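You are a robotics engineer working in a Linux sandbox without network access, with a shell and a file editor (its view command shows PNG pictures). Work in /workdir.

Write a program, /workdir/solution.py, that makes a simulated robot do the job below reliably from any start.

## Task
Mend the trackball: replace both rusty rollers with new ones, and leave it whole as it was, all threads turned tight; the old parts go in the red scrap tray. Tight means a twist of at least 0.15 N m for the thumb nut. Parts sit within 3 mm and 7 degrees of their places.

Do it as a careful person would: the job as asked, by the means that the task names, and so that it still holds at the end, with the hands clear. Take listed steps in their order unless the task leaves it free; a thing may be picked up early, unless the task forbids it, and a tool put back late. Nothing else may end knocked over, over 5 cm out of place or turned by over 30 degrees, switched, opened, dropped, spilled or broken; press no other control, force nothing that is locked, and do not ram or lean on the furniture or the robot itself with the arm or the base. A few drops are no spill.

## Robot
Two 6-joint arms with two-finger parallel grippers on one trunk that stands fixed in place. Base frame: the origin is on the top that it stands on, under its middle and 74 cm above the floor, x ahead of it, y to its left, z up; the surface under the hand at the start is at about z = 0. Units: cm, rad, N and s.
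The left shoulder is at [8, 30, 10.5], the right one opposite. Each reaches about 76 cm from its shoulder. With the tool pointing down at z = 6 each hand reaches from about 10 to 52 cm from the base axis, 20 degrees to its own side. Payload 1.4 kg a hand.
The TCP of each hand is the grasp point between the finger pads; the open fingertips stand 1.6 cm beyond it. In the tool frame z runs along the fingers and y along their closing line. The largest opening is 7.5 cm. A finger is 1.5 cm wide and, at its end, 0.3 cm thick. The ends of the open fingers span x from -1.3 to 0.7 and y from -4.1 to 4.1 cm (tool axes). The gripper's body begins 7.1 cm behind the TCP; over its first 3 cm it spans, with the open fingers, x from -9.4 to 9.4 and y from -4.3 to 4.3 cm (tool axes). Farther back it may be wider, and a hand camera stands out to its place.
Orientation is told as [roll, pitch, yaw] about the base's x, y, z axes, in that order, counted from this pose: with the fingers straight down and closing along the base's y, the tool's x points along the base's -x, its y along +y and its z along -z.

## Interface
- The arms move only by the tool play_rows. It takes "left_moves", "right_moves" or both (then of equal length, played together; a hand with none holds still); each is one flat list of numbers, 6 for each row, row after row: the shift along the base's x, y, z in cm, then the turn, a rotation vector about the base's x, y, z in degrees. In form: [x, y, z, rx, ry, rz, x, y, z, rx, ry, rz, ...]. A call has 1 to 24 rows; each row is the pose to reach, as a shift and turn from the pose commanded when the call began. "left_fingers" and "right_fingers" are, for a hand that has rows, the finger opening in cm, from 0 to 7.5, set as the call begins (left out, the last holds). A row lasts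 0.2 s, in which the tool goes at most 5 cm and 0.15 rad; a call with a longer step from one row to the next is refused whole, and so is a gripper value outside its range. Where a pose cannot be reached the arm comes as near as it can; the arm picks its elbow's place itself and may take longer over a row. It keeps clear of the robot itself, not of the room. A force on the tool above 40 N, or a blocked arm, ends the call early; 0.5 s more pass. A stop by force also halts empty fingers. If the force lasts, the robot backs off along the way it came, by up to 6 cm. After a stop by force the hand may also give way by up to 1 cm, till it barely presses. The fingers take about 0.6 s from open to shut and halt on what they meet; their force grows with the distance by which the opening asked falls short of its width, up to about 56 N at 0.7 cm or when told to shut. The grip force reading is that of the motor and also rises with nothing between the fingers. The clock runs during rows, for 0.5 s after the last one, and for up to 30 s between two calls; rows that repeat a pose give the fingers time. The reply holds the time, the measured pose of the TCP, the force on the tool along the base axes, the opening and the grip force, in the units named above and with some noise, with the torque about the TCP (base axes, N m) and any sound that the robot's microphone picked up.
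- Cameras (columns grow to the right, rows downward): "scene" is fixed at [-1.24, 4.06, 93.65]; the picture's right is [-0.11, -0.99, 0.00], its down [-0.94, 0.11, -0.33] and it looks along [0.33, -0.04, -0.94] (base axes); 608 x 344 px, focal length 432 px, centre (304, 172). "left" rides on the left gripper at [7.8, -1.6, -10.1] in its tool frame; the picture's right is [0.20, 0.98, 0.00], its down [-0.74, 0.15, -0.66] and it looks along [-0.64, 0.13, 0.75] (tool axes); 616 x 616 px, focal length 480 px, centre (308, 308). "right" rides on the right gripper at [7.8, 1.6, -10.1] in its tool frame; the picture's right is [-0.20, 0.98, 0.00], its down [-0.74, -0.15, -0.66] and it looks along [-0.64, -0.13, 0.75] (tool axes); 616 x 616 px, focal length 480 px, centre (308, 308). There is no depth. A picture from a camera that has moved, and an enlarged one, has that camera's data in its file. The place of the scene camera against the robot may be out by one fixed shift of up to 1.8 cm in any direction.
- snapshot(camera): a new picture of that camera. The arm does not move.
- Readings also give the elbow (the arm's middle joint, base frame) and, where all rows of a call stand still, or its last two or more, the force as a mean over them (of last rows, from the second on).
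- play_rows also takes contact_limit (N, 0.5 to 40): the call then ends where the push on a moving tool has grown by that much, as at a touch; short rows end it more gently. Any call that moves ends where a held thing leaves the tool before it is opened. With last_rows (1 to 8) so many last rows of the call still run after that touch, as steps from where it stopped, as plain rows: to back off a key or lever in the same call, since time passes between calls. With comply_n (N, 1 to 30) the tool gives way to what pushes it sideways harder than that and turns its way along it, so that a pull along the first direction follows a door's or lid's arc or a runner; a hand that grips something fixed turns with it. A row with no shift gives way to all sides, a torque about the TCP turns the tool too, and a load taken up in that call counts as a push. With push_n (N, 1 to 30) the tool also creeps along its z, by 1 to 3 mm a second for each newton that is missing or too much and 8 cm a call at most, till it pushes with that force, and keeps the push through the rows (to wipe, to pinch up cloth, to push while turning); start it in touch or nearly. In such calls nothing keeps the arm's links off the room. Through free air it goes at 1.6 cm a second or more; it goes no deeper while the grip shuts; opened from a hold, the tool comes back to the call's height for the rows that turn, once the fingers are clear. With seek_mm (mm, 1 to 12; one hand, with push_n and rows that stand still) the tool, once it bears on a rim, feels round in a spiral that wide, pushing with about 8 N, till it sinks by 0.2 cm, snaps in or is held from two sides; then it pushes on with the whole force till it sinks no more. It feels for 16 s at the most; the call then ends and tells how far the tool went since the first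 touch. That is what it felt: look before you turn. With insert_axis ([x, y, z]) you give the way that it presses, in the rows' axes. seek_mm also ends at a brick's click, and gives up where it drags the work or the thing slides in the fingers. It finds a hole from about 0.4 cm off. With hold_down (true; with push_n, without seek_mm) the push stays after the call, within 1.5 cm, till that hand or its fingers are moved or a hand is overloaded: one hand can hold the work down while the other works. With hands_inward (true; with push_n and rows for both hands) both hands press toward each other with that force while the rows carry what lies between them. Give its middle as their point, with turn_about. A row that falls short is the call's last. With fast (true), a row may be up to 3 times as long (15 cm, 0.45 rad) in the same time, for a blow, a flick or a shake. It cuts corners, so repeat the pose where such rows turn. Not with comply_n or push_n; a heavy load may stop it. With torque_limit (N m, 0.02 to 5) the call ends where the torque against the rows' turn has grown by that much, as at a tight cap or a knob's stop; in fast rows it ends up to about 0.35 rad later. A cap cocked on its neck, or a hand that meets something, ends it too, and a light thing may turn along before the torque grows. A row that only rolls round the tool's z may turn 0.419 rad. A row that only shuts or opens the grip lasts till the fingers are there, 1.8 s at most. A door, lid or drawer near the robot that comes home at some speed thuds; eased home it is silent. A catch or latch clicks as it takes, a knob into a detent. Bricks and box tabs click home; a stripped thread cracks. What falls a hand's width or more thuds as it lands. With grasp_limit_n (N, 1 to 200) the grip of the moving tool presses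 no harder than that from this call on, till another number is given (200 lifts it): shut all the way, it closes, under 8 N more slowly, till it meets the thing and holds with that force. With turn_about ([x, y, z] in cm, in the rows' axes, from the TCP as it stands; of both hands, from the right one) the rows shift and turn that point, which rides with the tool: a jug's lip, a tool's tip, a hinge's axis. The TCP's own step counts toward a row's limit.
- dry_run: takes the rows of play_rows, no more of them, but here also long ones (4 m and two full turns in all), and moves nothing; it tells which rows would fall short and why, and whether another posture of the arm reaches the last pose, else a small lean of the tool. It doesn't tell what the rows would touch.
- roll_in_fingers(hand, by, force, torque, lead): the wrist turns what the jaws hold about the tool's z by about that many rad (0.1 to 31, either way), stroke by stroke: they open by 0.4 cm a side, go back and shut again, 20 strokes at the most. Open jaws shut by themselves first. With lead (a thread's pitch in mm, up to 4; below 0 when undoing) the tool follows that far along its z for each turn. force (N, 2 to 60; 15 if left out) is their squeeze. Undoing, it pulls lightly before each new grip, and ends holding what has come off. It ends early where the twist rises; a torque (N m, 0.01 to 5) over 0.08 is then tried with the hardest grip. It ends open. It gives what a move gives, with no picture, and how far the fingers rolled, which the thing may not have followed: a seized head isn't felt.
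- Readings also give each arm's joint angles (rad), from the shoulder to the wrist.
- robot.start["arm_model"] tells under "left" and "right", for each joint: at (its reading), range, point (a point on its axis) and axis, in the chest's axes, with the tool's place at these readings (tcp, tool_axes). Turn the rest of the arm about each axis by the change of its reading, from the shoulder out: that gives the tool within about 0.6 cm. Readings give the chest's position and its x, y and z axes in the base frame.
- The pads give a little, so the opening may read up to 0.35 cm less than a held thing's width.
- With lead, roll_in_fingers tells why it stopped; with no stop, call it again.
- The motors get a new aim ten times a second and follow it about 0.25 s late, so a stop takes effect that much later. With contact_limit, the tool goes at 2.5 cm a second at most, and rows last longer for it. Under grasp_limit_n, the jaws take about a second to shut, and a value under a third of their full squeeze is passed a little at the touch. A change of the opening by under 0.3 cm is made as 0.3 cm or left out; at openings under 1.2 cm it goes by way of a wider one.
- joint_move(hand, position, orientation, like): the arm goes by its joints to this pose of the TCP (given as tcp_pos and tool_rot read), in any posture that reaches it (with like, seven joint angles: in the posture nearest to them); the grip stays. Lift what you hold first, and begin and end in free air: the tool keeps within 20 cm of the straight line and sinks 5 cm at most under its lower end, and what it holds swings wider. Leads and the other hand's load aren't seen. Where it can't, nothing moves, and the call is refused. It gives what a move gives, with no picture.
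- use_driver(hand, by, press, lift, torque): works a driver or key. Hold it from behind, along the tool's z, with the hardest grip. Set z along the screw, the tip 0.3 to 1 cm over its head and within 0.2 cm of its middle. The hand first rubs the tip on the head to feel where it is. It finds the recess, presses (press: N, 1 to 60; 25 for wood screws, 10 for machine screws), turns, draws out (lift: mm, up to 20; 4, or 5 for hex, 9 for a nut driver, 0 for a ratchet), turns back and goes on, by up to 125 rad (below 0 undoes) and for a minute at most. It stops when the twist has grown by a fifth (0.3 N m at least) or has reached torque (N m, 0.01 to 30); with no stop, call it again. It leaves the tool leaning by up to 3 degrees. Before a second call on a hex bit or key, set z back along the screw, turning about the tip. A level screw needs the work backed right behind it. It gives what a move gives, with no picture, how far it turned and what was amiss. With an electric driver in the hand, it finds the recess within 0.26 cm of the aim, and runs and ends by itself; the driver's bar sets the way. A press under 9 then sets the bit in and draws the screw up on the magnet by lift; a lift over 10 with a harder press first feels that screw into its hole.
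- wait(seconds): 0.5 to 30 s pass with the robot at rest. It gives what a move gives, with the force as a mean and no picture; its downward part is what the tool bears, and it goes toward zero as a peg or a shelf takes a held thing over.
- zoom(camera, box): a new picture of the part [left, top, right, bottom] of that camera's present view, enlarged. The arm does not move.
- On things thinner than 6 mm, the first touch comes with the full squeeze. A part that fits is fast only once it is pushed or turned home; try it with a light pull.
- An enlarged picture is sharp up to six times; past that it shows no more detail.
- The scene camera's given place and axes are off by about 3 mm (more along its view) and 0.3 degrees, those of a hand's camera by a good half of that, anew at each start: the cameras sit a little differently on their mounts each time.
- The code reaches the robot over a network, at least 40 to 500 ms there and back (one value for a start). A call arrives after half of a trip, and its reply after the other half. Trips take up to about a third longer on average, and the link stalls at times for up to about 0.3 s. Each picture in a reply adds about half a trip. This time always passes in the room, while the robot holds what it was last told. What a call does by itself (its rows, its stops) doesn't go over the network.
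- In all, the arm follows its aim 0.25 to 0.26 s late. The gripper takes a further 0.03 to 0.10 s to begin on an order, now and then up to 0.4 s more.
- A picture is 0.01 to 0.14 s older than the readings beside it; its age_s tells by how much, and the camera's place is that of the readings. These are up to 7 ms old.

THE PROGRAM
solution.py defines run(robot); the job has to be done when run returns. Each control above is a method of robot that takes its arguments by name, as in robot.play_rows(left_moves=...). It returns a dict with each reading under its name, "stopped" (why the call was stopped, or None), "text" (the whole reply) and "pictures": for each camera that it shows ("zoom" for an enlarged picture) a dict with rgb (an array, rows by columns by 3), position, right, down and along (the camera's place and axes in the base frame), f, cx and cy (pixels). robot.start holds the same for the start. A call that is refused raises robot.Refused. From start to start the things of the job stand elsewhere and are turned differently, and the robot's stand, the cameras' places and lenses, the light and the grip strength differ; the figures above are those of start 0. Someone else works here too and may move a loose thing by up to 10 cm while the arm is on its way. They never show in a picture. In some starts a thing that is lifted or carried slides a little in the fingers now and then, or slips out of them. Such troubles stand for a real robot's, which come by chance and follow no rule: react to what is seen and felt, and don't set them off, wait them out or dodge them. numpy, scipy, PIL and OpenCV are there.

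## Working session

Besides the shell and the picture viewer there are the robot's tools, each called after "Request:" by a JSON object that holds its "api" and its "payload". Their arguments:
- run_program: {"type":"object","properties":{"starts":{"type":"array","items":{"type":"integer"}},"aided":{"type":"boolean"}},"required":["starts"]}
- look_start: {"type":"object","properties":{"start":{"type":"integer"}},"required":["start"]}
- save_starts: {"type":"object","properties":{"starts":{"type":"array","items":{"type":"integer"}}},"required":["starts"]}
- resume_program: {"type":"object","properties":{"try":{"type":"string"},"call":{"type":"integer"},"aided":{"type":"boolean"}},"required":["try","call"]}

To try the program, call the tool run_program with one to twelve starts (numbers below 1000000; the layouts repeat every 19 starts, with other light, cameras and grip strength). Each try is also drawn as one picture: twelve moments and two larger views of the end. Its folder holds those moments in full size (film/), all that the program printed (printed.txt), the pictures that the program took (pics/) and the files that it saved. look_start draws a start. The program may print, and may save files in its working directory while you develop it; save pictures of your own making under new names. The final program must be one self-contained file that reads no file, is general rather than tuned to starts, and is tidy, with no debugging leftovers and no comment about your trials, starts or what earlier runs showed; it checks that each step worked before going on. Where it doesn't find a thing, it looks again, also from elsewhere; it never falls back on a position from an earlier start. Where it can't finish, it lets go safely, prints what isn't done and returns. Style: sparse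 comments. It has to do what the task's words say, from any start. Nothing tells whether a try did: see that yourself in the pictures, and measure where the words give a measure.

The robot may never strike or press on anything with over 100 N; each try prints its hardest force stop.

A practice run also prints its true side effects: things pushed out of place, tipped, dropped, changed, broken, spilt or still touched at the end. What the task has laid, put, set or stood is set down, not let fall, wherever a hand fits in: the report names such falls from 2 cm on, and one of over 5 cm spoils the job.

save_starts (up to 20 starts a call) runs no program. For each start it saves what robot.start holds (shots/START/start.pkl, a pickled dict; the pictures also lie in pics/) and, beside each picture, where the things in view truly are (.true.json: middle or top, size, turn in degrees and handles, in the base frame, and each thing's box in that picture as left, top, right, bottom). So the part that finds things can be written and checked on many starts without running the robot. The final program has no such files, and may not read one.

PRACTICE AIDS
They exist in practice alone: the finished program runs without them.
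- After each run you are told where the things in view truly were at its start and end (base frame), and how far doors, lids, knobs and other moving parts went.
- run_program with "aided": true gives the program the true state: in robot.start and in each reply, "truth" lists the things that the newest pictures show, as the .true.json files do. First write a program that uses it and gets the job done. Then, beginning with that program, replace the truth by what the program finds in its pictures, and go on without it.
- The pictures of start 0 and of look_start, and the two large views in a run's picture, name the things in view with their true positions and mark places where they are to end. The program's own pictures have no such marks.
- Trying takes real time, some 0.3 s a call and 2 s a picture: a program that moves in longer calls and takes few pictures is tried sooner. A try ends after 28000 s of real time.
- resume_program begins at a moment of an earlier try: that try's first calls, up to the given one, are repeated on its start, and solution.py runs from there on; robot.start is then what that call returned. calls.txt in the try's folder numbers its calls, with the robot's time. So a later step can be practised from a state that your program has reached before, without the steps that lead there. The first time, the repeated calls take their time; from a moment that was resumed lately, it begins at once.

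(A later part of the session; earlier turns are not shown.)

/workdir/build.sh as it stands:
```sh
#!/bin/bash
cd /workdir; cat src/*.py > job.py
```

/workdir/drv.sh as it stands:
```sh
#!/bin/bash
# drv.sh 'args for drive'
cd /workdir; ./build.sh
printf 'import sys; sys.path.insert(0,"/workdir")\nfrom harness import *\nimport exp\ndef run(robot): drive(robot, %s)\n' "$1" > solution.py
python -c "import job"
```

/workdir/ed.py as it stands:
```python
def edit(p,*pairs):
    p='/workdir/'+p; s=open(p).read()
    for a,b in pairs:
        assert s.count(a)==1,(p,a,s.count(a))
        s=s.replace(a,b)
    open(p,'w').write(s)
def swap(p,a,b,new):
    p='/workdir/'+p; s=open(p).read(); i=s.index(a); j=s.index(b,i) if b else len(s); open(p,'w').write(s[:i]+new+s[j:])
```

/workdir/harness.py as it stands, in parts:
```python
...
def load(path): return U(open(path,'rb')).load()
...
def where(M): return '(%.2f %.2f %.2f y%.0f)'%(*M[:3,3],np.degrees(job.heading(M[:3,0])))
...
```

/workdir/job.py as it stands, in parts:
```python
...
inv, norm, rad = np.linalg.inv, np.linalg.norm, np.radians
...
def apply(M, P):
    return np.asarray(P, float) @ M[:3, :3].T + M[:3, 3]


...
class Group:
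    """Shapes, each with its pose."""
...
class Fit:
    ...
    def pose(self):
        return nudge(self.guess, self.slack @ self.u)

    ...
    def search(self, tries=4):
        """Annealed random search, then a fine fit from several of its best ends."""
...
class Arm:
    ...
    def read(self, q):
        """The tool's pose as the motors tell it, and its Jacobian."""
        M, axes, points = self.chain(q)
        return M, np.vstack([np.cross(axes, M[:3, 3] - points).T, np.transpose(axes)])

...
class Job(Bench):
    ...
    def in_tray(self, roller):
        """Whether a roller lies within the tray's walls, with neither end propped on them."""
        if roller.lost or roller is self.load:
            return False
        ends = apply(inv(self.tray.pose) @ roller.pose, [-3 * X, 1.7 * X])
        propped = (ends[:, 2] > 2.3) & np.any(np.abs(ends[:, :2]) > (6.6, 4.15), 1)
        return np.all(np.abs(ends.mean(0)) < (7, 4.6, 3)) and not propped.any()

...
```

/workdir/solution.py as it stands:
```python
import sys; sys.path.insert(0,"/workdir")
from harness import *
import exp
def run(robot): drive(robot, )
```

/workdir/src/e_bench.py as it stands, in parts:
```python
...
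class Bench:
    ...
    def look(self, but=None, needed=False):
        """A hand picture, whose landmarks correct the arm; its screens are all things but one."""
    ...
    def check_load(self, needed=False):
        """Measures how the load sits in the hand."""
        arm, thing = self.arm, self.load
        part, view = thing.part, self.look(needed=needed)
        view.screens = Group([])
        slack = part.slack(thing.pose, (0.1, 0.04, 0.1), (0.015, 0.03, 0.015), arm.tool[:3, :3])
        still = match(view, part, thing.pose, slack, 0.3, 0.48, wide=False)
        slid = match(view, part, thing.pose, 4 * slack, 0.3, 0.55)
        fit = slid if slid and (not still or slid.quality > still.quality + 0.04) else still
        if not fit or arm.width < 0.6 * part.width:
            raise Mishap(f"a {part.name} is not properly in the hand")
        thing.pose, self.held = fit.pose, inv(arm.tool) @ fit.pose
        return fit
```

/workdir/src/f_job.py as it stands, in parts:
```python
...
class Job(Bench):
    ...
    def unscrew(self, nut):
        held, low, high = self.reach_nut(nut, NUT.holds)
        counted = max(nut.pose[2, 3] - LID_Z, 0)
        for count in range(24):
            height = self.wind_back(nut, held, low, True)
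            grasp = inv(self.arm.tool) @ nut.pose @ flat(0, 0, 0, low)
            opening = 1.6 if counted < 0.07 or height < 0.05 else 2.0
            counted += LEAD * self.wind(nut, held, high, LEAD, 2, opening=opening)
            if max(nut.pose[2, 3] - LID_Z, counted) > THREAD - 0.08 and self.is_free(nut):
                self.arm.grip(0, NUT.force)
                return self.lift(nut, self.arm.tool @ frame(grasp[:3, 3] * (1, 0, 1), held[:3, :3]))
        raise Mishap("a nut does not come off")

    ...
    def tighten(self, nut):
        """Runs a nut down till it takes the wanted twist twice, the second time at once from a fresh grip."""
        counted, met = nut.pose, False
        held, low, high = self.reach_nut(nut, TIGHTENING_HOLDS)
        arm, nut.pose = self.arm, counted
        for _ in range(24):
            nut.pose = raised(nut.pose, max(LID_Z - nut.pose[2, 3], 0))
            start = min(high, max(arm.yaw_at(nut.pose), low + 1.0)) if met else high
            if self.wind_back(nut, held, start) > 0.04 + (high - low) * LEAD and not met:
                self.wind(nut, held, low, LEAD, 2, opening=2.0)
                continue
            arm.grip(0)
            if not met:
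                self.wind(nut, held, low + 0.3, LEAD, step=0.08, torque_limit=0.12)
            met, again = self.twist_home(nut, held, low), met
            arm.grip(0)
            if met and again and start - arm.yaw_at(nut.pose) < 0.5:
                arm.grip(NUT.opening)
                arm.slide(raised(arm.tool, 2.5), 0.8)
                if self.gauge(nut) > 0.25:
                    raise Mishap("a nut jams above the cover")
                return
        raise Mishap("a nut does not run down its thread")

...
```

```bash
cd /workdir && cat src/d_arm.py
```

```text
# ---------------------------------------------------------------- arms

JOINTS = [0, 1, 3, 4, 5, 6]
FRICTION = np.array([4.0, 10.0, 6.0, 4.5, 5.0, 4.5]) * 1e-3
BENT = 0.35
PARKED = {"left": (25, 40, 10), "right": (25, -33, 10)}
PLAY = np.array([2.0, 4.0, 3.0, 3.0, 3.0, 3.0]) * 1e-3


def read_tool(reply, hand):
    return frame(reply[hand + "_tcp_pos"], Rotation.from_euler("xyz", reply[hand + "_tool_rot"]).as_matrix() @ DOWN)


def lever(r):
    """Turns a shift and turn about one point into those about a point r from it."""
    A = np.eye(6)
    A[:3, 3:] = np.cross(np.eye(3), r).T
    return A


def blend(a, b, step=0.12):
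    n = int(np.abs((b - a) * (1.4, 1.4, 1.2, 1, 1, 0.9)).max() / step) + 1
    return [a + (b - a) * (k + 1) / n for k in range(n)]


def root(covariance):
    value, axes = np.linalg.eigh(covariance)
    return axes * np.sqrt(np.maximum(value, 1e-12))


class Arm:
    """One arm, commanded in the trackball's frame. A filter learns from pictures how its readings err."""

    def __init__(self, robot, hand, pair):
        self.robot, self.hand, self.pair, self.reply = robot, hand, pair, robot.start
        model, chest = robot.start["arm_model"][hand], robot.start
        body = frame(chest["chest position"], np.array(chest["chest axes"]).T)
        self.zero, self.range = np.array(model["at"])[JOINTS], np.array(model["range"])[JOINTS]
        self.points = apply(body, model["point"])[JOINTS]
        self.axes = unit(np.array(model["axis"])[JOINTS] @ body[:3, :3].T)
        self.home = body @ frame(model["tcp"], Rotation.from_matrix(np.array(model["tool_axes"]).T).as_matrix())
        self.q = self.invert(read_tool(robot.start, hand), self.zero, self.read)
        self.aim = self.q.copy()
        self.lag = np.array([-FRICTION, FRICTION])
        self.stated_mount = inv(read_tool(robot.start, hand)) @ View(robot.start["pictures"][hand]).pose
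        self.mount, self.base, self.calibrated = self.stated_mount, np.eye(4), False
        # errors: lasting joint offsets, passing ones, the stand's place, the camera's mount, the case's play
        self.error = np.zeros(27)
        self.doubt = np.diag(np.r_[0.025, 0.025, 0.03, 0.04, 0.05, 0.05, PLAY,
                                   2.0, 2.0, 0.2, 0.003, 0.003, 0.05, [0.06] * 3, [0.003] * 3, 0.04, 0.04, 0.004] ** 2)
        self.parked = self.above(frame(PARKED[hand], pointing(0)), 5)

    @property
    def width(self):
        return self.reply[self.hand + "_width"]

    @property
    def stand(self):
        return nudge(self.base, self.error[12:18])

    @property
    def shoulder(self):
        return apply(self.stand, self.points[0])

    def chain(self, q):
        M, axes, points = np.eye(4), [], []
        for axis, point, angle in zip(self.axes, self.points, q - self.zero):
            axes.append(M[:3, :3] @ axis), points.append(apply(M, point))
            R = turn(axis * angle)
            M = M @ frame(point - R @ point, R)
        return M @ self.home, axes, points

    def joints(self, q):
        return apply(self.stand, self.chain(q)[2])

    def elbow_room(self, q):
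        return WALL[0].distance(self.joints(q)[2:3])[0] - 5.5

    def read(self, q):
        """The tool's pose as the motors tell it, and its Jacobian."""
        M, axes, points = self.chain(q)
        return M, np.vstack([np.cross(axes, M[:3, 3] - points).T, np.transpose(axes)])

    def true(self, q):
        M, J = self.read(q + self.error[:6] + self.error[6:12])
        B = self.stand
        return B @ M, np.vstack([B[:3, :3] @ J[:3], B[:3, :3] @ J[3:]])

    @property
    def tool(self):
        return self.true(self.q)[0]

    @property
    def lens(self):
        return nudge(self.mount, self.error[18:24])

    @staticmethod
    def invert(goal, q, model):
        weight = np.array([1, 1, 1, 20, 20, 20])
        for _ in range(30):
            M, J = model(q)
            e, J = gap(goal, M) * weight, J * weight[:, None]
            if norm(e) < 2e-3:
                return q
            step = np.linalg.solve(J.T @ J + 0.3 * np.eye(6), J.T @ e)
            q = q + step * min(1, 0.4 / np.abs(step).max())
        return None

    def solve(self, goal, margin=0.025):
        """Joint angles that bring the tool to the goal, or None."""
        B = inv(self.stand) @ goal
        out = heading(B[:3, 3] - self.points[0])
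        q = self.zero.copy()
        q[0] += out * self.axes[0, 2]
        q[5] += wrap(heading(B[:3, 1]) - np.pi / 2 - out) * self.axes[5, 2]
        q = self.invert(goal, q, self.true)
        if q is None or self.elbow_room(q) < 2.5 or self.bend(q) < BENT:
            return None
        return q if np.all(self.limited(q, margin) == q) else None

    def misread(self, q):
        """By how much the real angles exceed the readings, which err in the tool's lean far more than in its place."""
        offsets = self.error[:6]
        shift = self.home[:3, 3] - self.chain(self.zero + np.r_[0, 0, 0, offsets[3:]])[0][:3, 3]
        return offsets + np.linalg.lstsq(self.read(q + offsets)[1], np.r_[shift, 0, 0, 0], rcond=1e-4)[0]

    def bend(self, q):
        return q[2] + min(self.misread(q)[2] + 0.06, 0)

    def limited(self, q, margin):
        """The nearest angles that keep off the joints' stops, both as read and really."""
        off = self.misread(q)
        off -= np.clip(off, -0.035, 0.035)
        low, high = self.range.T
        return np.clip(q, low + margin - np.minimum(off, 0), high - margin - np.maximum(off, 0))

    def outward(self, point):
        return heading(np.asarray(point[:2]) - self.shoulder[:2])

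    def yaw_at(self, place):
        """The way the hand faces, counted within half a turn of the way to a place."""
        out = self.outward(place[:3, 3])
        return out + wrap(facing(self.tool) - out)

    def upright(self, point, yaw):
        """The tool's pose at a point, leant outward little more than the wrist needs, or None."""
        for lean in range(4, 41, 2):
            M = frame(point, pointing(yaw, rad(lean), self.outward(point)))
            if self.solve(M, 0.08) is not None:
                return M

    def note(self, reply):
        self.reply = reply
        self.moved_to(self.invert(read_tool(reply, self.hand), self.aim, self.read))
        return reply

    def moved_to(self, q):
        keep = np.ones(27)
        keep[6:12] = np.exp(-norm((q - self.q) * (1, 1, 1, 1, 1, 0.3)) / 0.25)
        self.error *= keep
        self.doubt *= np.outer(keep, keep)
        self.doubt[6:12, 6:12] += np.diag(PLAY ** 2 * (1 - keep[6:12] ** 2))
        self.q = q

    def send(self, aims, opening=None, **options):
        """Plays joint aims as rows, split where a step is too long."""
        poses, last, stride = [], self.aim, 3 if options.get("fast") else 1
        for aim in aims:
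            d = gap(self.read(aim)[0], self.read(last)[0])
            n = int(max(norm(d[:3]) / 4.8, norm(d[3:]) / 0.147) / stride) + 1
            poses += [last + (aim - last) * (k + 1) / n for k in range(n)]
            last = aim
        if opening is not None:
            options[self.hand + "_fingers"] = float(np.clip(opening, 0, 7.5))
        for k in range(0, len(poses), 24):
            origin = self.read(self.aim)[0]
            rows = np.array([gap(self.read(q)[0], origin) for q in poses[k:k + 24]])
            rows[:, 3:] = np.degrees(rows[:, 3:])
            reply = self.robot.play_rows(**{self.hand + "_moves": rows.ravel().tolist()}, **options)
            self.aim = poses[k:k + 24][-1]
            self.note(reply)
            if reply["stopped"] or "out of reach" in reply["text"]:
                # a stop takes both hands' commands back to where they are
                for arm in self.pair if reply["stopped"] else [self]:
                    arm.note(reply)
                    arm.aim = arm.q.copy()
                return False
        return True

    def ahead(self, way):
        return np.where(way > 0, self.lag[1], np.where(way < 0, self.lag[0], self.lag.mean(0)))

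    def follow(self, path, learn=True, **options):
        """Leads the joints along a path, with each aim ahead by what friction takes."""
        steps = np.diff([self.q] + list(path), axis=0)
        aims, way = [], np.zeros(6)
        for q, step in zip(path, steps):
            way = np.where(np.abs(step) > 3e-4, np.sign(step), way)
            aims.append(q + self.ahead(way))
        done = self.send(aims, **options)
        if done and learn:
            for j in np.flatnonzero(np.abs(steps.sum(0)) > 0.015):
                side = int(way[j] > 0)
                self.lag[side, j] += 0.3 * np.clip(self.aim[j] - self.q[j] - self.lag[side, j], -0.006, 0.006)
        return done

    def leant(self, M, q, margin):
        """Angles near q that bring the tool to a pose, leant outward as far as the arm needs it."""
        across, lean = flat(0, 0, 0, self.outward(M[:3, 3]))[:3, 1], 0.0
        while lean < 1.2:
            found = self.invert(nudge(M, np.r_[0, 0, 0, -lean * across]), q, self.true)
            if found is None or self.bend(found) < min(BENT, self.bend(q) - 0.01):
                lean += 0.04
                continue
            allowed = self.limited(found, margin)
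            if found[3] - allowed[3] < 0.003:
                return allowed
            lean += 0.4 * (found[3] - allowed[3])
        raise Mishap("a place is out of the arm's reach")

    def line(self, goal, step=2.0):
        start = self.tool
        d = gap(goal, start)
        n = int(max(norm(d[:3]) / step, norm(d[3:]) / 0.13)) + 1
        path = [self.q]
        for k in range(n):
            path.append(self.leant(nudge(start, d * (k + 1) / n), path[-1], 0.012))
        return path[1:]

    def slide(self, goal, step=2.0, **options):
        return self.follow(self.line(goal, step), **options)

    def lifted(self, q, height):
        """The same posture with the tool at least so high."""
        M = self.true(q)[0]
        return self.leant(raised(M, max(height - M[2, 3], 0)), q, 0.02)

    def above(self, goal, height):
        q = self.solve(goal, 0.0)
        if q is None:
            raise Mishap("a place is out of the arm's reach")
        return self.lifted(q, goal[2, 3] + height)

    def settle(self, goal, within=0.04, tries=10):
        """Trims the tool's place, mostly with the wrist, whose friction leaves the finest steps."""
        goal, push = self.true(self.leant(goal, self.q, 0.012))[0], np.zeros(6)
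        for count in range(tries):
            M, J = self.true(self.q)
            e = gap(goal, M)
            if norm(e[:3] * (1, 1, 0.3)) < within + 0.001 * count ** 2 and norm(e[3:]) < 0.02 or norm(e[:3]) > 1.2:
                break
            weight = np.array([1, 1, 0.3, 2, 2, 2])
            free = np.ones(6, bool)
            for _ in range(2):
                step = np.zeros(6)
                step[free] = np.linalg.lstsq(J[:, free] * weight[:, None], e * weight, rcond=None)[0]
                free &= np.abs(step) > (0.003, 0.005, 0.004, 0, 0, 0.005)
            way = np.sign(step) * (np.abs(step) > 8e-4)
            push = np.clip(np.where(way == np.sign(push), push + 0.7 * step, 1e-6 * way), -0.025, 0.025)
            self.send([self.limited(self.q + step + push + self.ahead(way), 0.004)])
        return gap(goal, self.tool)

    def grip(self, opening, force=200):
        self.send([self.q + self.lag.mean(0)] * 2, opening, grasp_limit_n=force)
        return self.width

    def look(self):
        view = View(self.robot.snapshot(camera=self.hand)["pictures"][self.hand])
        self.moved_to(self.invert(view.pose @ inv(self.stated_mount), self.q, self.read))
        view.pose = self.lens
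        view.free[int(0.78 * view.size[1]):] = 0
        for side in (-1, 1):
            P = finger_points(self.width, side)
            heel = np.array([(0.7, 2.3, -5), (0.7, 0, -5), (-5.5, 0, -5), (0.7, 2.3, -7), (0.7, 0, -7), (-5.5, 0, -7)])
            heel = (heel + (0, self.width / 2, 0)) * (1, side, 1)
            view.block(P[[0, 1, 3, 4, 5, 6, 7, 8]])
            view.block(np.vstack([P[[1, 2, 4, 7]], heel]))
        view.pose = self.tool @ self.lens
        return view

    def find_mount(self, picture):
        """Measures where the camera sits, from the open fingers in its picture."""
        view = View(picture)
        view.pose = self.stated_mount
        fit = Fit([view], fingers(self.width), np.eye(4), np.r_[[0.2] * 3, [0.002] * 3]).search()
        self.mount = inv(fit.pose) @ self.stated_mount
        return fit.quality

    def allow(self, shift, angle, play=False):
        """Allows that the board may have been pushed so far, or the case within its play on the board."""
        H = np.zeros((27, 3))
        H[[12, 13, 17, 24, 25, 26], [0, 1, 2] * 2] = np.outer((1, play), (shift, shift, angle)).ravel()
        H[12:14, 2] = np.cross(Z * angle, self.base[:3, 3])[:2]
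        self.doubt += H @ H.T

    def sensitivity(self, on_board):
        """How landmarks seem to shift and turn about their origin with each of the errors."""
        M, J = self.true(self.q)
        eye = (M @ self.lens)[:3, 3]
        J = lever(-M[:3, 3]) @ J
        return np.c_[-J, -J, -lever(-self.base[:3, 3]), -lever(-eye) @ np.kron(np.eye(2), M[:3, :3]),
                     np.eye(6)[:, [0, 1, 5]] * on_board]

    def sight(self, view, shape, on_board, least=0.35):
        """Fits landmarks in the view and corrects the arm and the view by them. None if they aren't seen."""
        H, guess = self.sensitivity(on_board), flat(*self.error[24:26], 0, self.error[26]) if on_board else HERE
        expected = H @ self.doubt @ H.T
        loose = expected + np.diag(np.r_[[0.05] * 3, [0.002] * 3] ** 2)
        fit = Fit([view], shape, guess, root(loose))
        if len(view.edges(shape, guess)) < 40:
            return None
        if norm(loose[:3, :3]) < 0.3 ** 2:
            fit.refine()
        if fit.quality < 0.5:
            fit = Fit([view], shape, guess, root(2 * loose)).search()
        if fit.quality < least or fit.count < 40:
            return None
        prior = inv(fit.slack @ fit.slack.T)
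        learnt = inv(fit.covariance) - prior
        noise = inv(learnt + 1e-3 * prior)
        seen = noise @ inv(fit.covariance) @ gap(fit.pose, guess)
        gain = self.doubt @ H.T @ inv(expected + noise)
        self.error += gain @ seen
        self.doubt = (np.eye(27) - gain @ H) @ self.doubt
        view.pose = self.tool @ self.lens
        return fit
```

```bash
cd /workdir && grep -n "find_mount\|check_load" harness.py exp.py src/*.py | head -20; grep -n "CHECKPOINT" runs/045_start115/trace.txt | tail -5; sed -n 410,430p runs/045_start115/trace.txt; python - <<'EOF'
import ast,re,collections
src=open('/workdir/job.py').read()
t=ast.parse(src)
names=collections.Counter(re.findall(r'\b\w+\b',src))
for n in ast.walk(t):
    if isinstance(n,(ast.FunctionDef,ast.ClassDef)) and names[n.name]<2: print('unused def',n.name)
    if isinstance(n,ast.Name) and isinstance(n.ctx,ast.Store) and names[n.id]<2: print('unused name',n.id,n.lineno)
    if isinstance(n,ast.Attribute) and isinstance(n.ctx,ast.Store) and names[n.attr]<2: print('unused attr',n.attr,n.lineno)
    if isinstance(n,ast.FunctionDef):
        body=ast.unparse(n.body)if False else '\n'.join(ast.unparse(b) for b in n.body)
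        for a in n.args.args:
            if a.arg!='self' and not re.search(r'\b'+a.arg+r'\b',body): print('unused arg',n.name,a.arg)
        st=[x.id for x in ast.walk(n) if isinstance(x,ast.Name) and isinstance(x.ctx,ast.Store)]
        ld={x.id for x in ast.walk(n) if isinstance(x,ast.Name) and isinstance(x.ctx,ast.Load)}
        for s in set(st)-ld-{'_'}: print('unused local',n.name,s)
EOF
```

```text
harness.py:113:    @hook(J,'check_load')
src/d_arm.py:283:    def find_mount(self, picture):
src/e_bench.py:329:    def check_load(self, needed=False):
src/f_job.py:141:        self.check_load()
src/f_job.py:151:        self.check_load()
src/f_job.py:154:            self.check_load()
src/f_job.py:450:                self.check_load()
src/f_job.py:482:            arm.find_mount(self.robot.start["pictures"][arm.hand])
299:#492 CHECKPOINT 16 t=909
356:#606 CHECKPOINT 17 t=1128
412:#730 CHECKPOINT 18 t=1362
420:#736 CHECKPOINT 19 t=1377
424:#738 CHECKPOINT 20 t=1382
#728    grip (3.7199999999999998,) (4.81 -4.98 8.26 y-17 l3) F[-3.1, 2.5, -2.5] T[-0.05, -0.02, 0.01] w3.67 g0
#730   gauge 0.009 -> 0.002 case 0.65/120[0.03 0.02 -0.04 0.1 -0.0 -0.0] ar -
#730 CHECKPOINT 18 t=1362
#730 STEP 18 checking the scrap tray
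#731   travel left (-6.14 32.84 15.34 y-0 l3) 5.7s
#732   travel right (6.31 -27.12 9.56 y20 l4) 3.2s
#733    grip (7.5,) (6.43 -27.03 9.56 y20 l4) F[2.1, 0.2, 2.3] T[-0.02, 0.02, 0.03] w7.49 g0
#734   locate rusty roller 0.71/1.00 [0.49 -1.21 -0.02 1.5 0.5 13.0] (9.88 -27.65 2.36 y13)  case - ar -
#735   travel right (7.05 -28.40 10.04 y74 l4) 4.7s
#736   locate rusty roller 0.72/1.00 [0.15 0.20 0.42 0.1 -0.3 -0.2] (10.03 -27.46 2.77 y12)  case - ar 0.68/112[0.02 0.12 0.31 0.4 -0.6 -0.3]
#736 CHECKPOINT 19 t=1377
#736 STEP 19 checking the scrap tray
#737   travel right (3.03 -25.59 9.80 y24 l4) 5.1s
#738   locate rusty roller 0.66/1.00 [-0.04 -0.03 0.07 -0.2 -0.1 -0.5] (6.06 -24.32 3.20 y16)  case - ar 0.69/108[0.13 -0.01 0.09 0.1 -0.2 0.1]
#738 CHECKPOINT 20 t=1382
#738 RECOVER {'keep': False}
#740   travel right (-6.39 -40.36 14.99 y-4 l3) 3.3s
unused local unscrew count
```

```bash
cd /workdir && sed -n 100,135p harness.py; python - <<'EOF'
from harness import *
from job import *
n,(k,j)=load('runs/045_start115/cp_20.pkl')
for r in j.rusty:
    print(apply(inv(j.tray.pose) @ r.pose, [-3 * X, 1.7 * X]).round(2), j.in_tray(r))
print(where(j.tray.pose))
import glob
for d in sorted(glob.glob('runs/04[45]_start*/cp_20.pkl')+glob.glob('runs/03[345]_start*/cp_20.pkl')):
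    try:
        n,(k,j)=load(d)
        E=[apply(inv(j.tray.pose) @ r.pose, [-3 * X, 1.7 * X]) for r in j.rusty]
        print(d,[bool(j.in_tray(r)) for r in j.rusty], np.abs(np.vstack(E)).max(0).round(2), round(j.tray.pose[2,3],2))
    except Exception as e: print(d,repr(e)[:60])
EOF
```

```text
            say('  board',[('%.2f/%.2f'%(x.quality,x.share),fmt(job.gap(x.pose,job.HERE)*D)) for x in o]); keep('board',view=view,items=[(job.Group([(job.BASE,job.HERE),(job.COVER.shape,job.HERE)]),x.pose) for x in o[:1]])
        return o
    @hook(J,'scene_views')
    def _(f,j):
        t0=time.process_time(); o=f(j); P=job.View(j.robot.start['pictures']['scene']).pose
        say('  scene shift',fmt(job.gap(o[0].pose,j.arm.stand@P)*D),'origin in base',job.inv(j.arm.stand)[:3,3],'by scene',(P@job.inv(o[0].pose))[:3,3],'%.1fs'%(time.process_time()-t0)); return o
    @hook(J,'locate')
    def _(f,j,t,*r):
        M=t.pose; o=None
        try: o=f(j,t,*r); return o
        finally:
            say('  locate',t.part.name,o and '%.2f/%.2f'%(o.quality,o.share),o and fmt(job.gap(o.pose,M)*D),where(t.pose),'seated'*t.seated,LAST['sight'])
            keep('locate',view=LAST['view'],items=[(t.part.shape,o.pose if o else M)]+j.case(t)+job.AROUND)
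    @hook(J,'check_load')
    def _(f,j,*r,**k):
        H=j.held; o=None; t=j.load
        try: o=f(j,*r,**k); return o
        finally:
            say('  load',t.part.name,o and '%.2f/%.2f'%(o.quality,o.share),fmt(job.gap(j.held,H)*D),where(t.pose),'w%.2f'%j.arm.width,LAST['sight'])
            keep('load',view=LAST['view'],items=[(t.part.shape,t.pose)]+j.case(t)+job.AROUND)
    @hook(J,'gauge')
    def _(f,j,t):
        z=t.pose[2,3]-job.LID_Z; o=None
        try: o=f(j,t); return o
        finally:
            say('  gauge %.3f ->'%z,o and '%.3f'%o,LAST['sight']); keep('gauge',view=LAST['view'],items=[(t.part.shape,t.pose)]+j.case(t)+job.AROUND)
    @hook(J,'wind')
    def _(f,j,nut,held,end,*r,**k):
        o=f(j,nut,held,end,*r,**k)
        if (r or k) and k.get('opening',0)<3: say('   wind %.2f'%o,fmt(job.gap(j.arm.tool@held,nut.pose@job.flat(0,0,0,end))*D),ft(j.arm))
        return o
    @hook(J,'stud_from_hand')
    def _(f,j,nut):
        o=f(j,nut); say('   stud',o,tool(j.arm.tool),ft(j.arm)); return o
    @hook(J,'twist_home')
    def _(f,j,*r):
[[-4.74  1.49  1.93]
 [-3.74 -3.08  1.53]] True
[[-1.77  5.18  3.31]
 [-0.53  1.05  1.43]] False
(8.59 -23.38 1.05 y90)
runs/033_start72/cp_20.pkl [True, True] [3.17 2.41 1.58] 1.4
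runs/033_start76/cp_20.pkl [True, True] [3.26 3.78 1.63] 1.44
runs/033_start77/cp_20.pkl [True, True] [3.43 2.68 1.66] 0.98
runs/033_start78/cp_20.pkl [True, True] [3.06 2.48 1.67] 1.09
runs/033_start79/cp_20.pkl [True, True] [3.44 2.53 1.65] 1.28
runs/033_start80/cp_20.pkl [True, True] [3.27 2.54 1.64] 1.33
runs/033_start81/cp_20.pkl [True, True] [3.1  3.04 1.66] 1.36
runs/033_start82/cp_20.pkl [True, True] [2.96 2.51 1.68] 1.02
runs/033_start83/cp_20.pkl [True, True] [2.97 2.49 1.59] 1.31
runs/033_start84/cp_20.pkl [True, True] [3.09 2.42 1.62] 1.41
runs/033_start85/cp_20.pkl [True, True] [3.13 2.65 1.65] 1.05
runs/034_start76/cp_20.pkl [True, True] [3.35 3.85 1.63] 1.44
runs/034_start83/cp_20.pkl [True, True] [3.29 2.51 1.57] 1.35
runs/034_start86/cp_20.pkl [True, True] [2.85 2.55 1.58] 1.42
runs/034_start87/cp_20.pkl [True, True] [3.36 2.79 1.65] 1.38
runs/034_start88/cp_20.pkl [True, True] [3.18 2.55 1.6 ] 1.33
runs/034_start89/cp_20.pkl [True, True] [2.86 2.38 1.63] 1.37
runs/034_start90/cp_20.pkl [True, True] [2.92 2.4  1.6 ] 1.36
runs/034_start91/cp_20.pkl [True, True] [5.3  2.89 1.59] 1.08
runs/034_start92/cp_20.pkl [True, True] [2.78 2.95 1.65] 1.4
runs/034_start93/cp_20.pkl [True, True] [3.07 2.44 1.58] 1.37
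runs/034_start94/cp_20.pkl [True, True] [5.51 1.4  1.65] 1.41
runs/035_start100/cp_20.pkl [True, True] [3.06 2.97 1.62] 1.34
runs/035_start101/cp_20.pkl [True, True] [3.11 2.41 1.57] 1.42
runs/035_start102/cp_20.pkl [True, True] [3.46 2.48 1.63] 1.06
runs/035_start103/cp_20.pkl [True, True] [3.09 2.53 1.63] 1.3
runs/035_start104/cp_20.pkl [True, True] [2.93 2.35 1.67] 1.04
runs/035_start105/cp_20.pkl [True, True] [3.04 2.46 1.59] 1.41
runs/035_start95/cp_20.pkl [True, True] [3.6  3.84 1.61] 1.41
runs/035_start96/cp_20.pkl [True, True] [5.68 2.47 1.58] 1.41
runs/035_start97/cp_20.pkl [True, True] [3.65 2.37 1.6 ] 1.03
runs/035_start98/cp_20.pkl [True, True] [3.27 2.35 1.63] 1.38
runs/035_start99/cp_20.pkl [True, True] [3.62 2.6  1.65] 1.41
runs/044_start107/cp_20.pkl [True, True] [3.03 2.68 1.61] 1.38
runs/044_start108/cp_20.pkl [True, True] [2.94 2.56 1.58] 1.43
runs/044_start109/cp_20.pkl [True, True] [3.16 2.47 1.61] 1.39
runs/044_start111/cp_20.pkl [True, True] [4.24 2.52 1.63] 1.44
runs/044_start112/cp_20.pkl [True, True] [2.71 2.48 1.61] 1.33
runs/044_start113/cp_20.pkl [True, True] [5.35 2.05 1.65] 1.39
runs/044_start114/cp_20.pkl [True, True] [4.18 3.94 1.65] 1.44
runs/044_start116/cp_20.pkl [True, True] [5.26 2.42 1.63] 1.06
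runs/044_start117/cp_20.pkl [True, True] [3.41 2.39 1.61] 1.35
runs/044_start118/cp_20.pkl [True, True] [3.59 2.59 1.63] 1.31
runs/045_start113/cp_20.pkl [True, True] [5.61 1.72 1.67] 1.42
runs/045_start115/cp_20.pkl [True, False] [4.74 5.18 3.31] 1.05
runs/045_start117/cp_20.pkl [True, True] [3.04 2.95 1.65] 1.28
runs/045_start119/cp_20.pkl [True, True] [2.99 2.73 1.62] 1.32
runs/045_start120/cp_20.pkl [True, True] [3.28 2.49 1.66] 1.04
runs/045_start121/cp_20.pkl [True, True] [3.06 2.67 1.56] 1.37
runs/045_start122/cp_20.pkl [True, True] [3.23 2.53 1.61] 1.33
runs/045_start123/cp_20.pkl [True, True] [3.17 2.48 1.65] 1.07
runs/045_start124/cp_20.pkl [True, True] [2.82 2.39 1.59] 1.43
runs/045_start125/cp_20.pkl [True, True] [3.1  2.82 1.66] 1.38
runs/045_start126/cp_20.pkl [True, True] [3.25 2.49 1.6 ] 1.43
```

```bash
cd /workdir && cat > e1.py <<'EOF'
from ed import edit
edit('src/f_job.py', ("        for count in range(24):\n            height = self.wind_back", "        for _ in range(24):\n            height = self.wind_back"))
edit('src/e_bench.py', ("def check_load(self, needed=False):","def check_load(self):"),
 ("part, view = thing.part, self.look(needed=needed)\n        view.screens = Group([])","part, view = thing.part, self.look()\n        view.screens = Group([])"),
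 ("        thing.pose, self.held = fit.pose, inv(arm.tool) @ fit.pose\n        return fit\n","        thing.pose, self.held = fit.pose, inv(arm.tool) @ fit.pose\n"))
edit('src/d_arm.py', ("        return fit.quality\n",""))
EOF
python e1.py && ./drv.sh "resume='045_start115/cp_19.pkl'" && cat solution.py
```

```text
import sys; sys.path.insert(0,"/workdir")
from harness import *
import exp
def run(robot): drive(robot, resume='045_start115/cp_19.pkl')
```

Request:
{"api": "resume_program", "payload": {"try": "045_start115", "call": 736}}

```text
start 115: the program ran to its end; ended at 1440 s after 33 calls; force stops 0; side effects: none; picture: runs/046_start115/film.png
truly, at the start (base frame, cm): new roller middle [21.3, -19.5, 2.5], turned -147.0 degrees; new roller middle [19.0, 0.2, 2.4], turned -11.0 degrees; ball middle [31.3, 7.6, 4.9], turned -90.0 degrees; trackball cover middle [31.3, 7.6, 5.7], turned -90.0 degrees; thumb nut middle [26.3, 12.6, 6.9], turned -90.0 degrees; thumb nut middle [36.3, 2.6, 6.9], turned -90.0 degrees; red scrap tray top [39.8, -15.4, 1.8], turned 90.0 degrees; scrap tray middle [39.8, -15.4, 2.7], turned -90.0 degrees; trackball base middle [31.3, 7.6, 4.2], turned -90.0 degrees; trackball project board middle [31.3, 7.6, 1.6], turned -90.0 degrees; trackball leaflet middle [57.1, 9.7, 13.3], turned -90.0 degrees; monitor plug middle [30.1, 59.5, 0.6], turned -90.0 degrees; patch lead middle [20.5, 57.5, 0.3]; phono plug middle [29.8, 62.3, 0.6], turned -90.0 degrees; phono plug middle [29.8, 66.5, 0.6], turned -90.0 degrees; patch lead middle [20.5, 64.4, 0.3]
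truly, at the end (base frame, cm): ball middle [31.3, 7.6, 4.9], turned -90.0 degrees; trackball cover middle [31.2, 7.6, 5.7], turned -90.0 degrees; thumb nut middle [26.3, 12.6, 6.9], turned 38.0 degrees; thumb nut middle [36.2, 2.6, 6.9], turned 52.0 degrees; rusty roller middle [40.5, -20.0, 2.9], turned -168.0 degrees; rusty roller middle [39.8, -12.0, 2.8], turned 176.0 degrees; red scrap tray top [39.8, -15.4, 1.8], turned 90.0 degrees; scrap tray middle [39.8, -15.4, 2.7], turned -90.0 degrees; patch lead middle [20.5, 64.4, 0.3]; phono plug middle [29.8, 66.5, 0.6], turned -90.0 degrees; trackball base middle [31.3, 7.6, 4.2], turned -90.0 degrees; trackball project board middle [31.3, 7.6, 1.6], turned -90.0 degrees; trackball leaflet middle [57.1, 9.7, 13.3], turned -90.0 degrees
end step 19 calls 768 sim 1439 wall 71 cpu 12
```

```bash
cd /workdir && ./build.sh && cp job.py solution.py && python -c "import solution" && rm -rf old/src_047 && cp -r src old/src_047 && wc -l solution.py && grep -n "open(\|pickle\|harness\|import " solution.py; grep -n "#" solution.py
```

```text
1887 solution.py
1:import cv2
2:import numpy as np
3:from scipy.spatial.transform import Rotation
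16:# ---------------------------------------------------------------- geometry
69:# ---------------------------------------------------------------- shapes
216:# ---------------------------------------------------------------- the hand
257:# ---------------------------------------------------------------- the parts, in the trackball's frame
265:TIGHT = (0.42, 0.3)  # N m as read, at once or over a long turn: 0.15, the joints' friction and a margin
391:TIGHTENING_HOLDS = nut_holds(2.0)  # higher, so that the fingertips can't rub on the cover
420:# ---------------------------------------------------------------- fitting shapes to pictures
488:            for tinted in (r > 0.76, r < -0.36):  # the tray and the table lend black things their colour
626:                # neighbouring points err together, so each counts for little
697:# ---------------------------------------------------------------- arms
743:        # errors: lasting joint offsets, passing ones, the stand's place, the camera's mount, the case's play
879:                # a stop takes both hands' commands back to where they are
1024:# ---------------------------------------------------------------- keeping track of the bench
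1265:            ray = unit(apply(fit.pose, part.key) - eye)  # a roller's disc looks much like a nut
1335:            # only its hub tells which way up a nut is
1364:# ---------------------------------------------------------------- the job
1609:    # ------------------------------------------------------------ the nuts
1794:    # ------------------------------------------------------------ the whole
```

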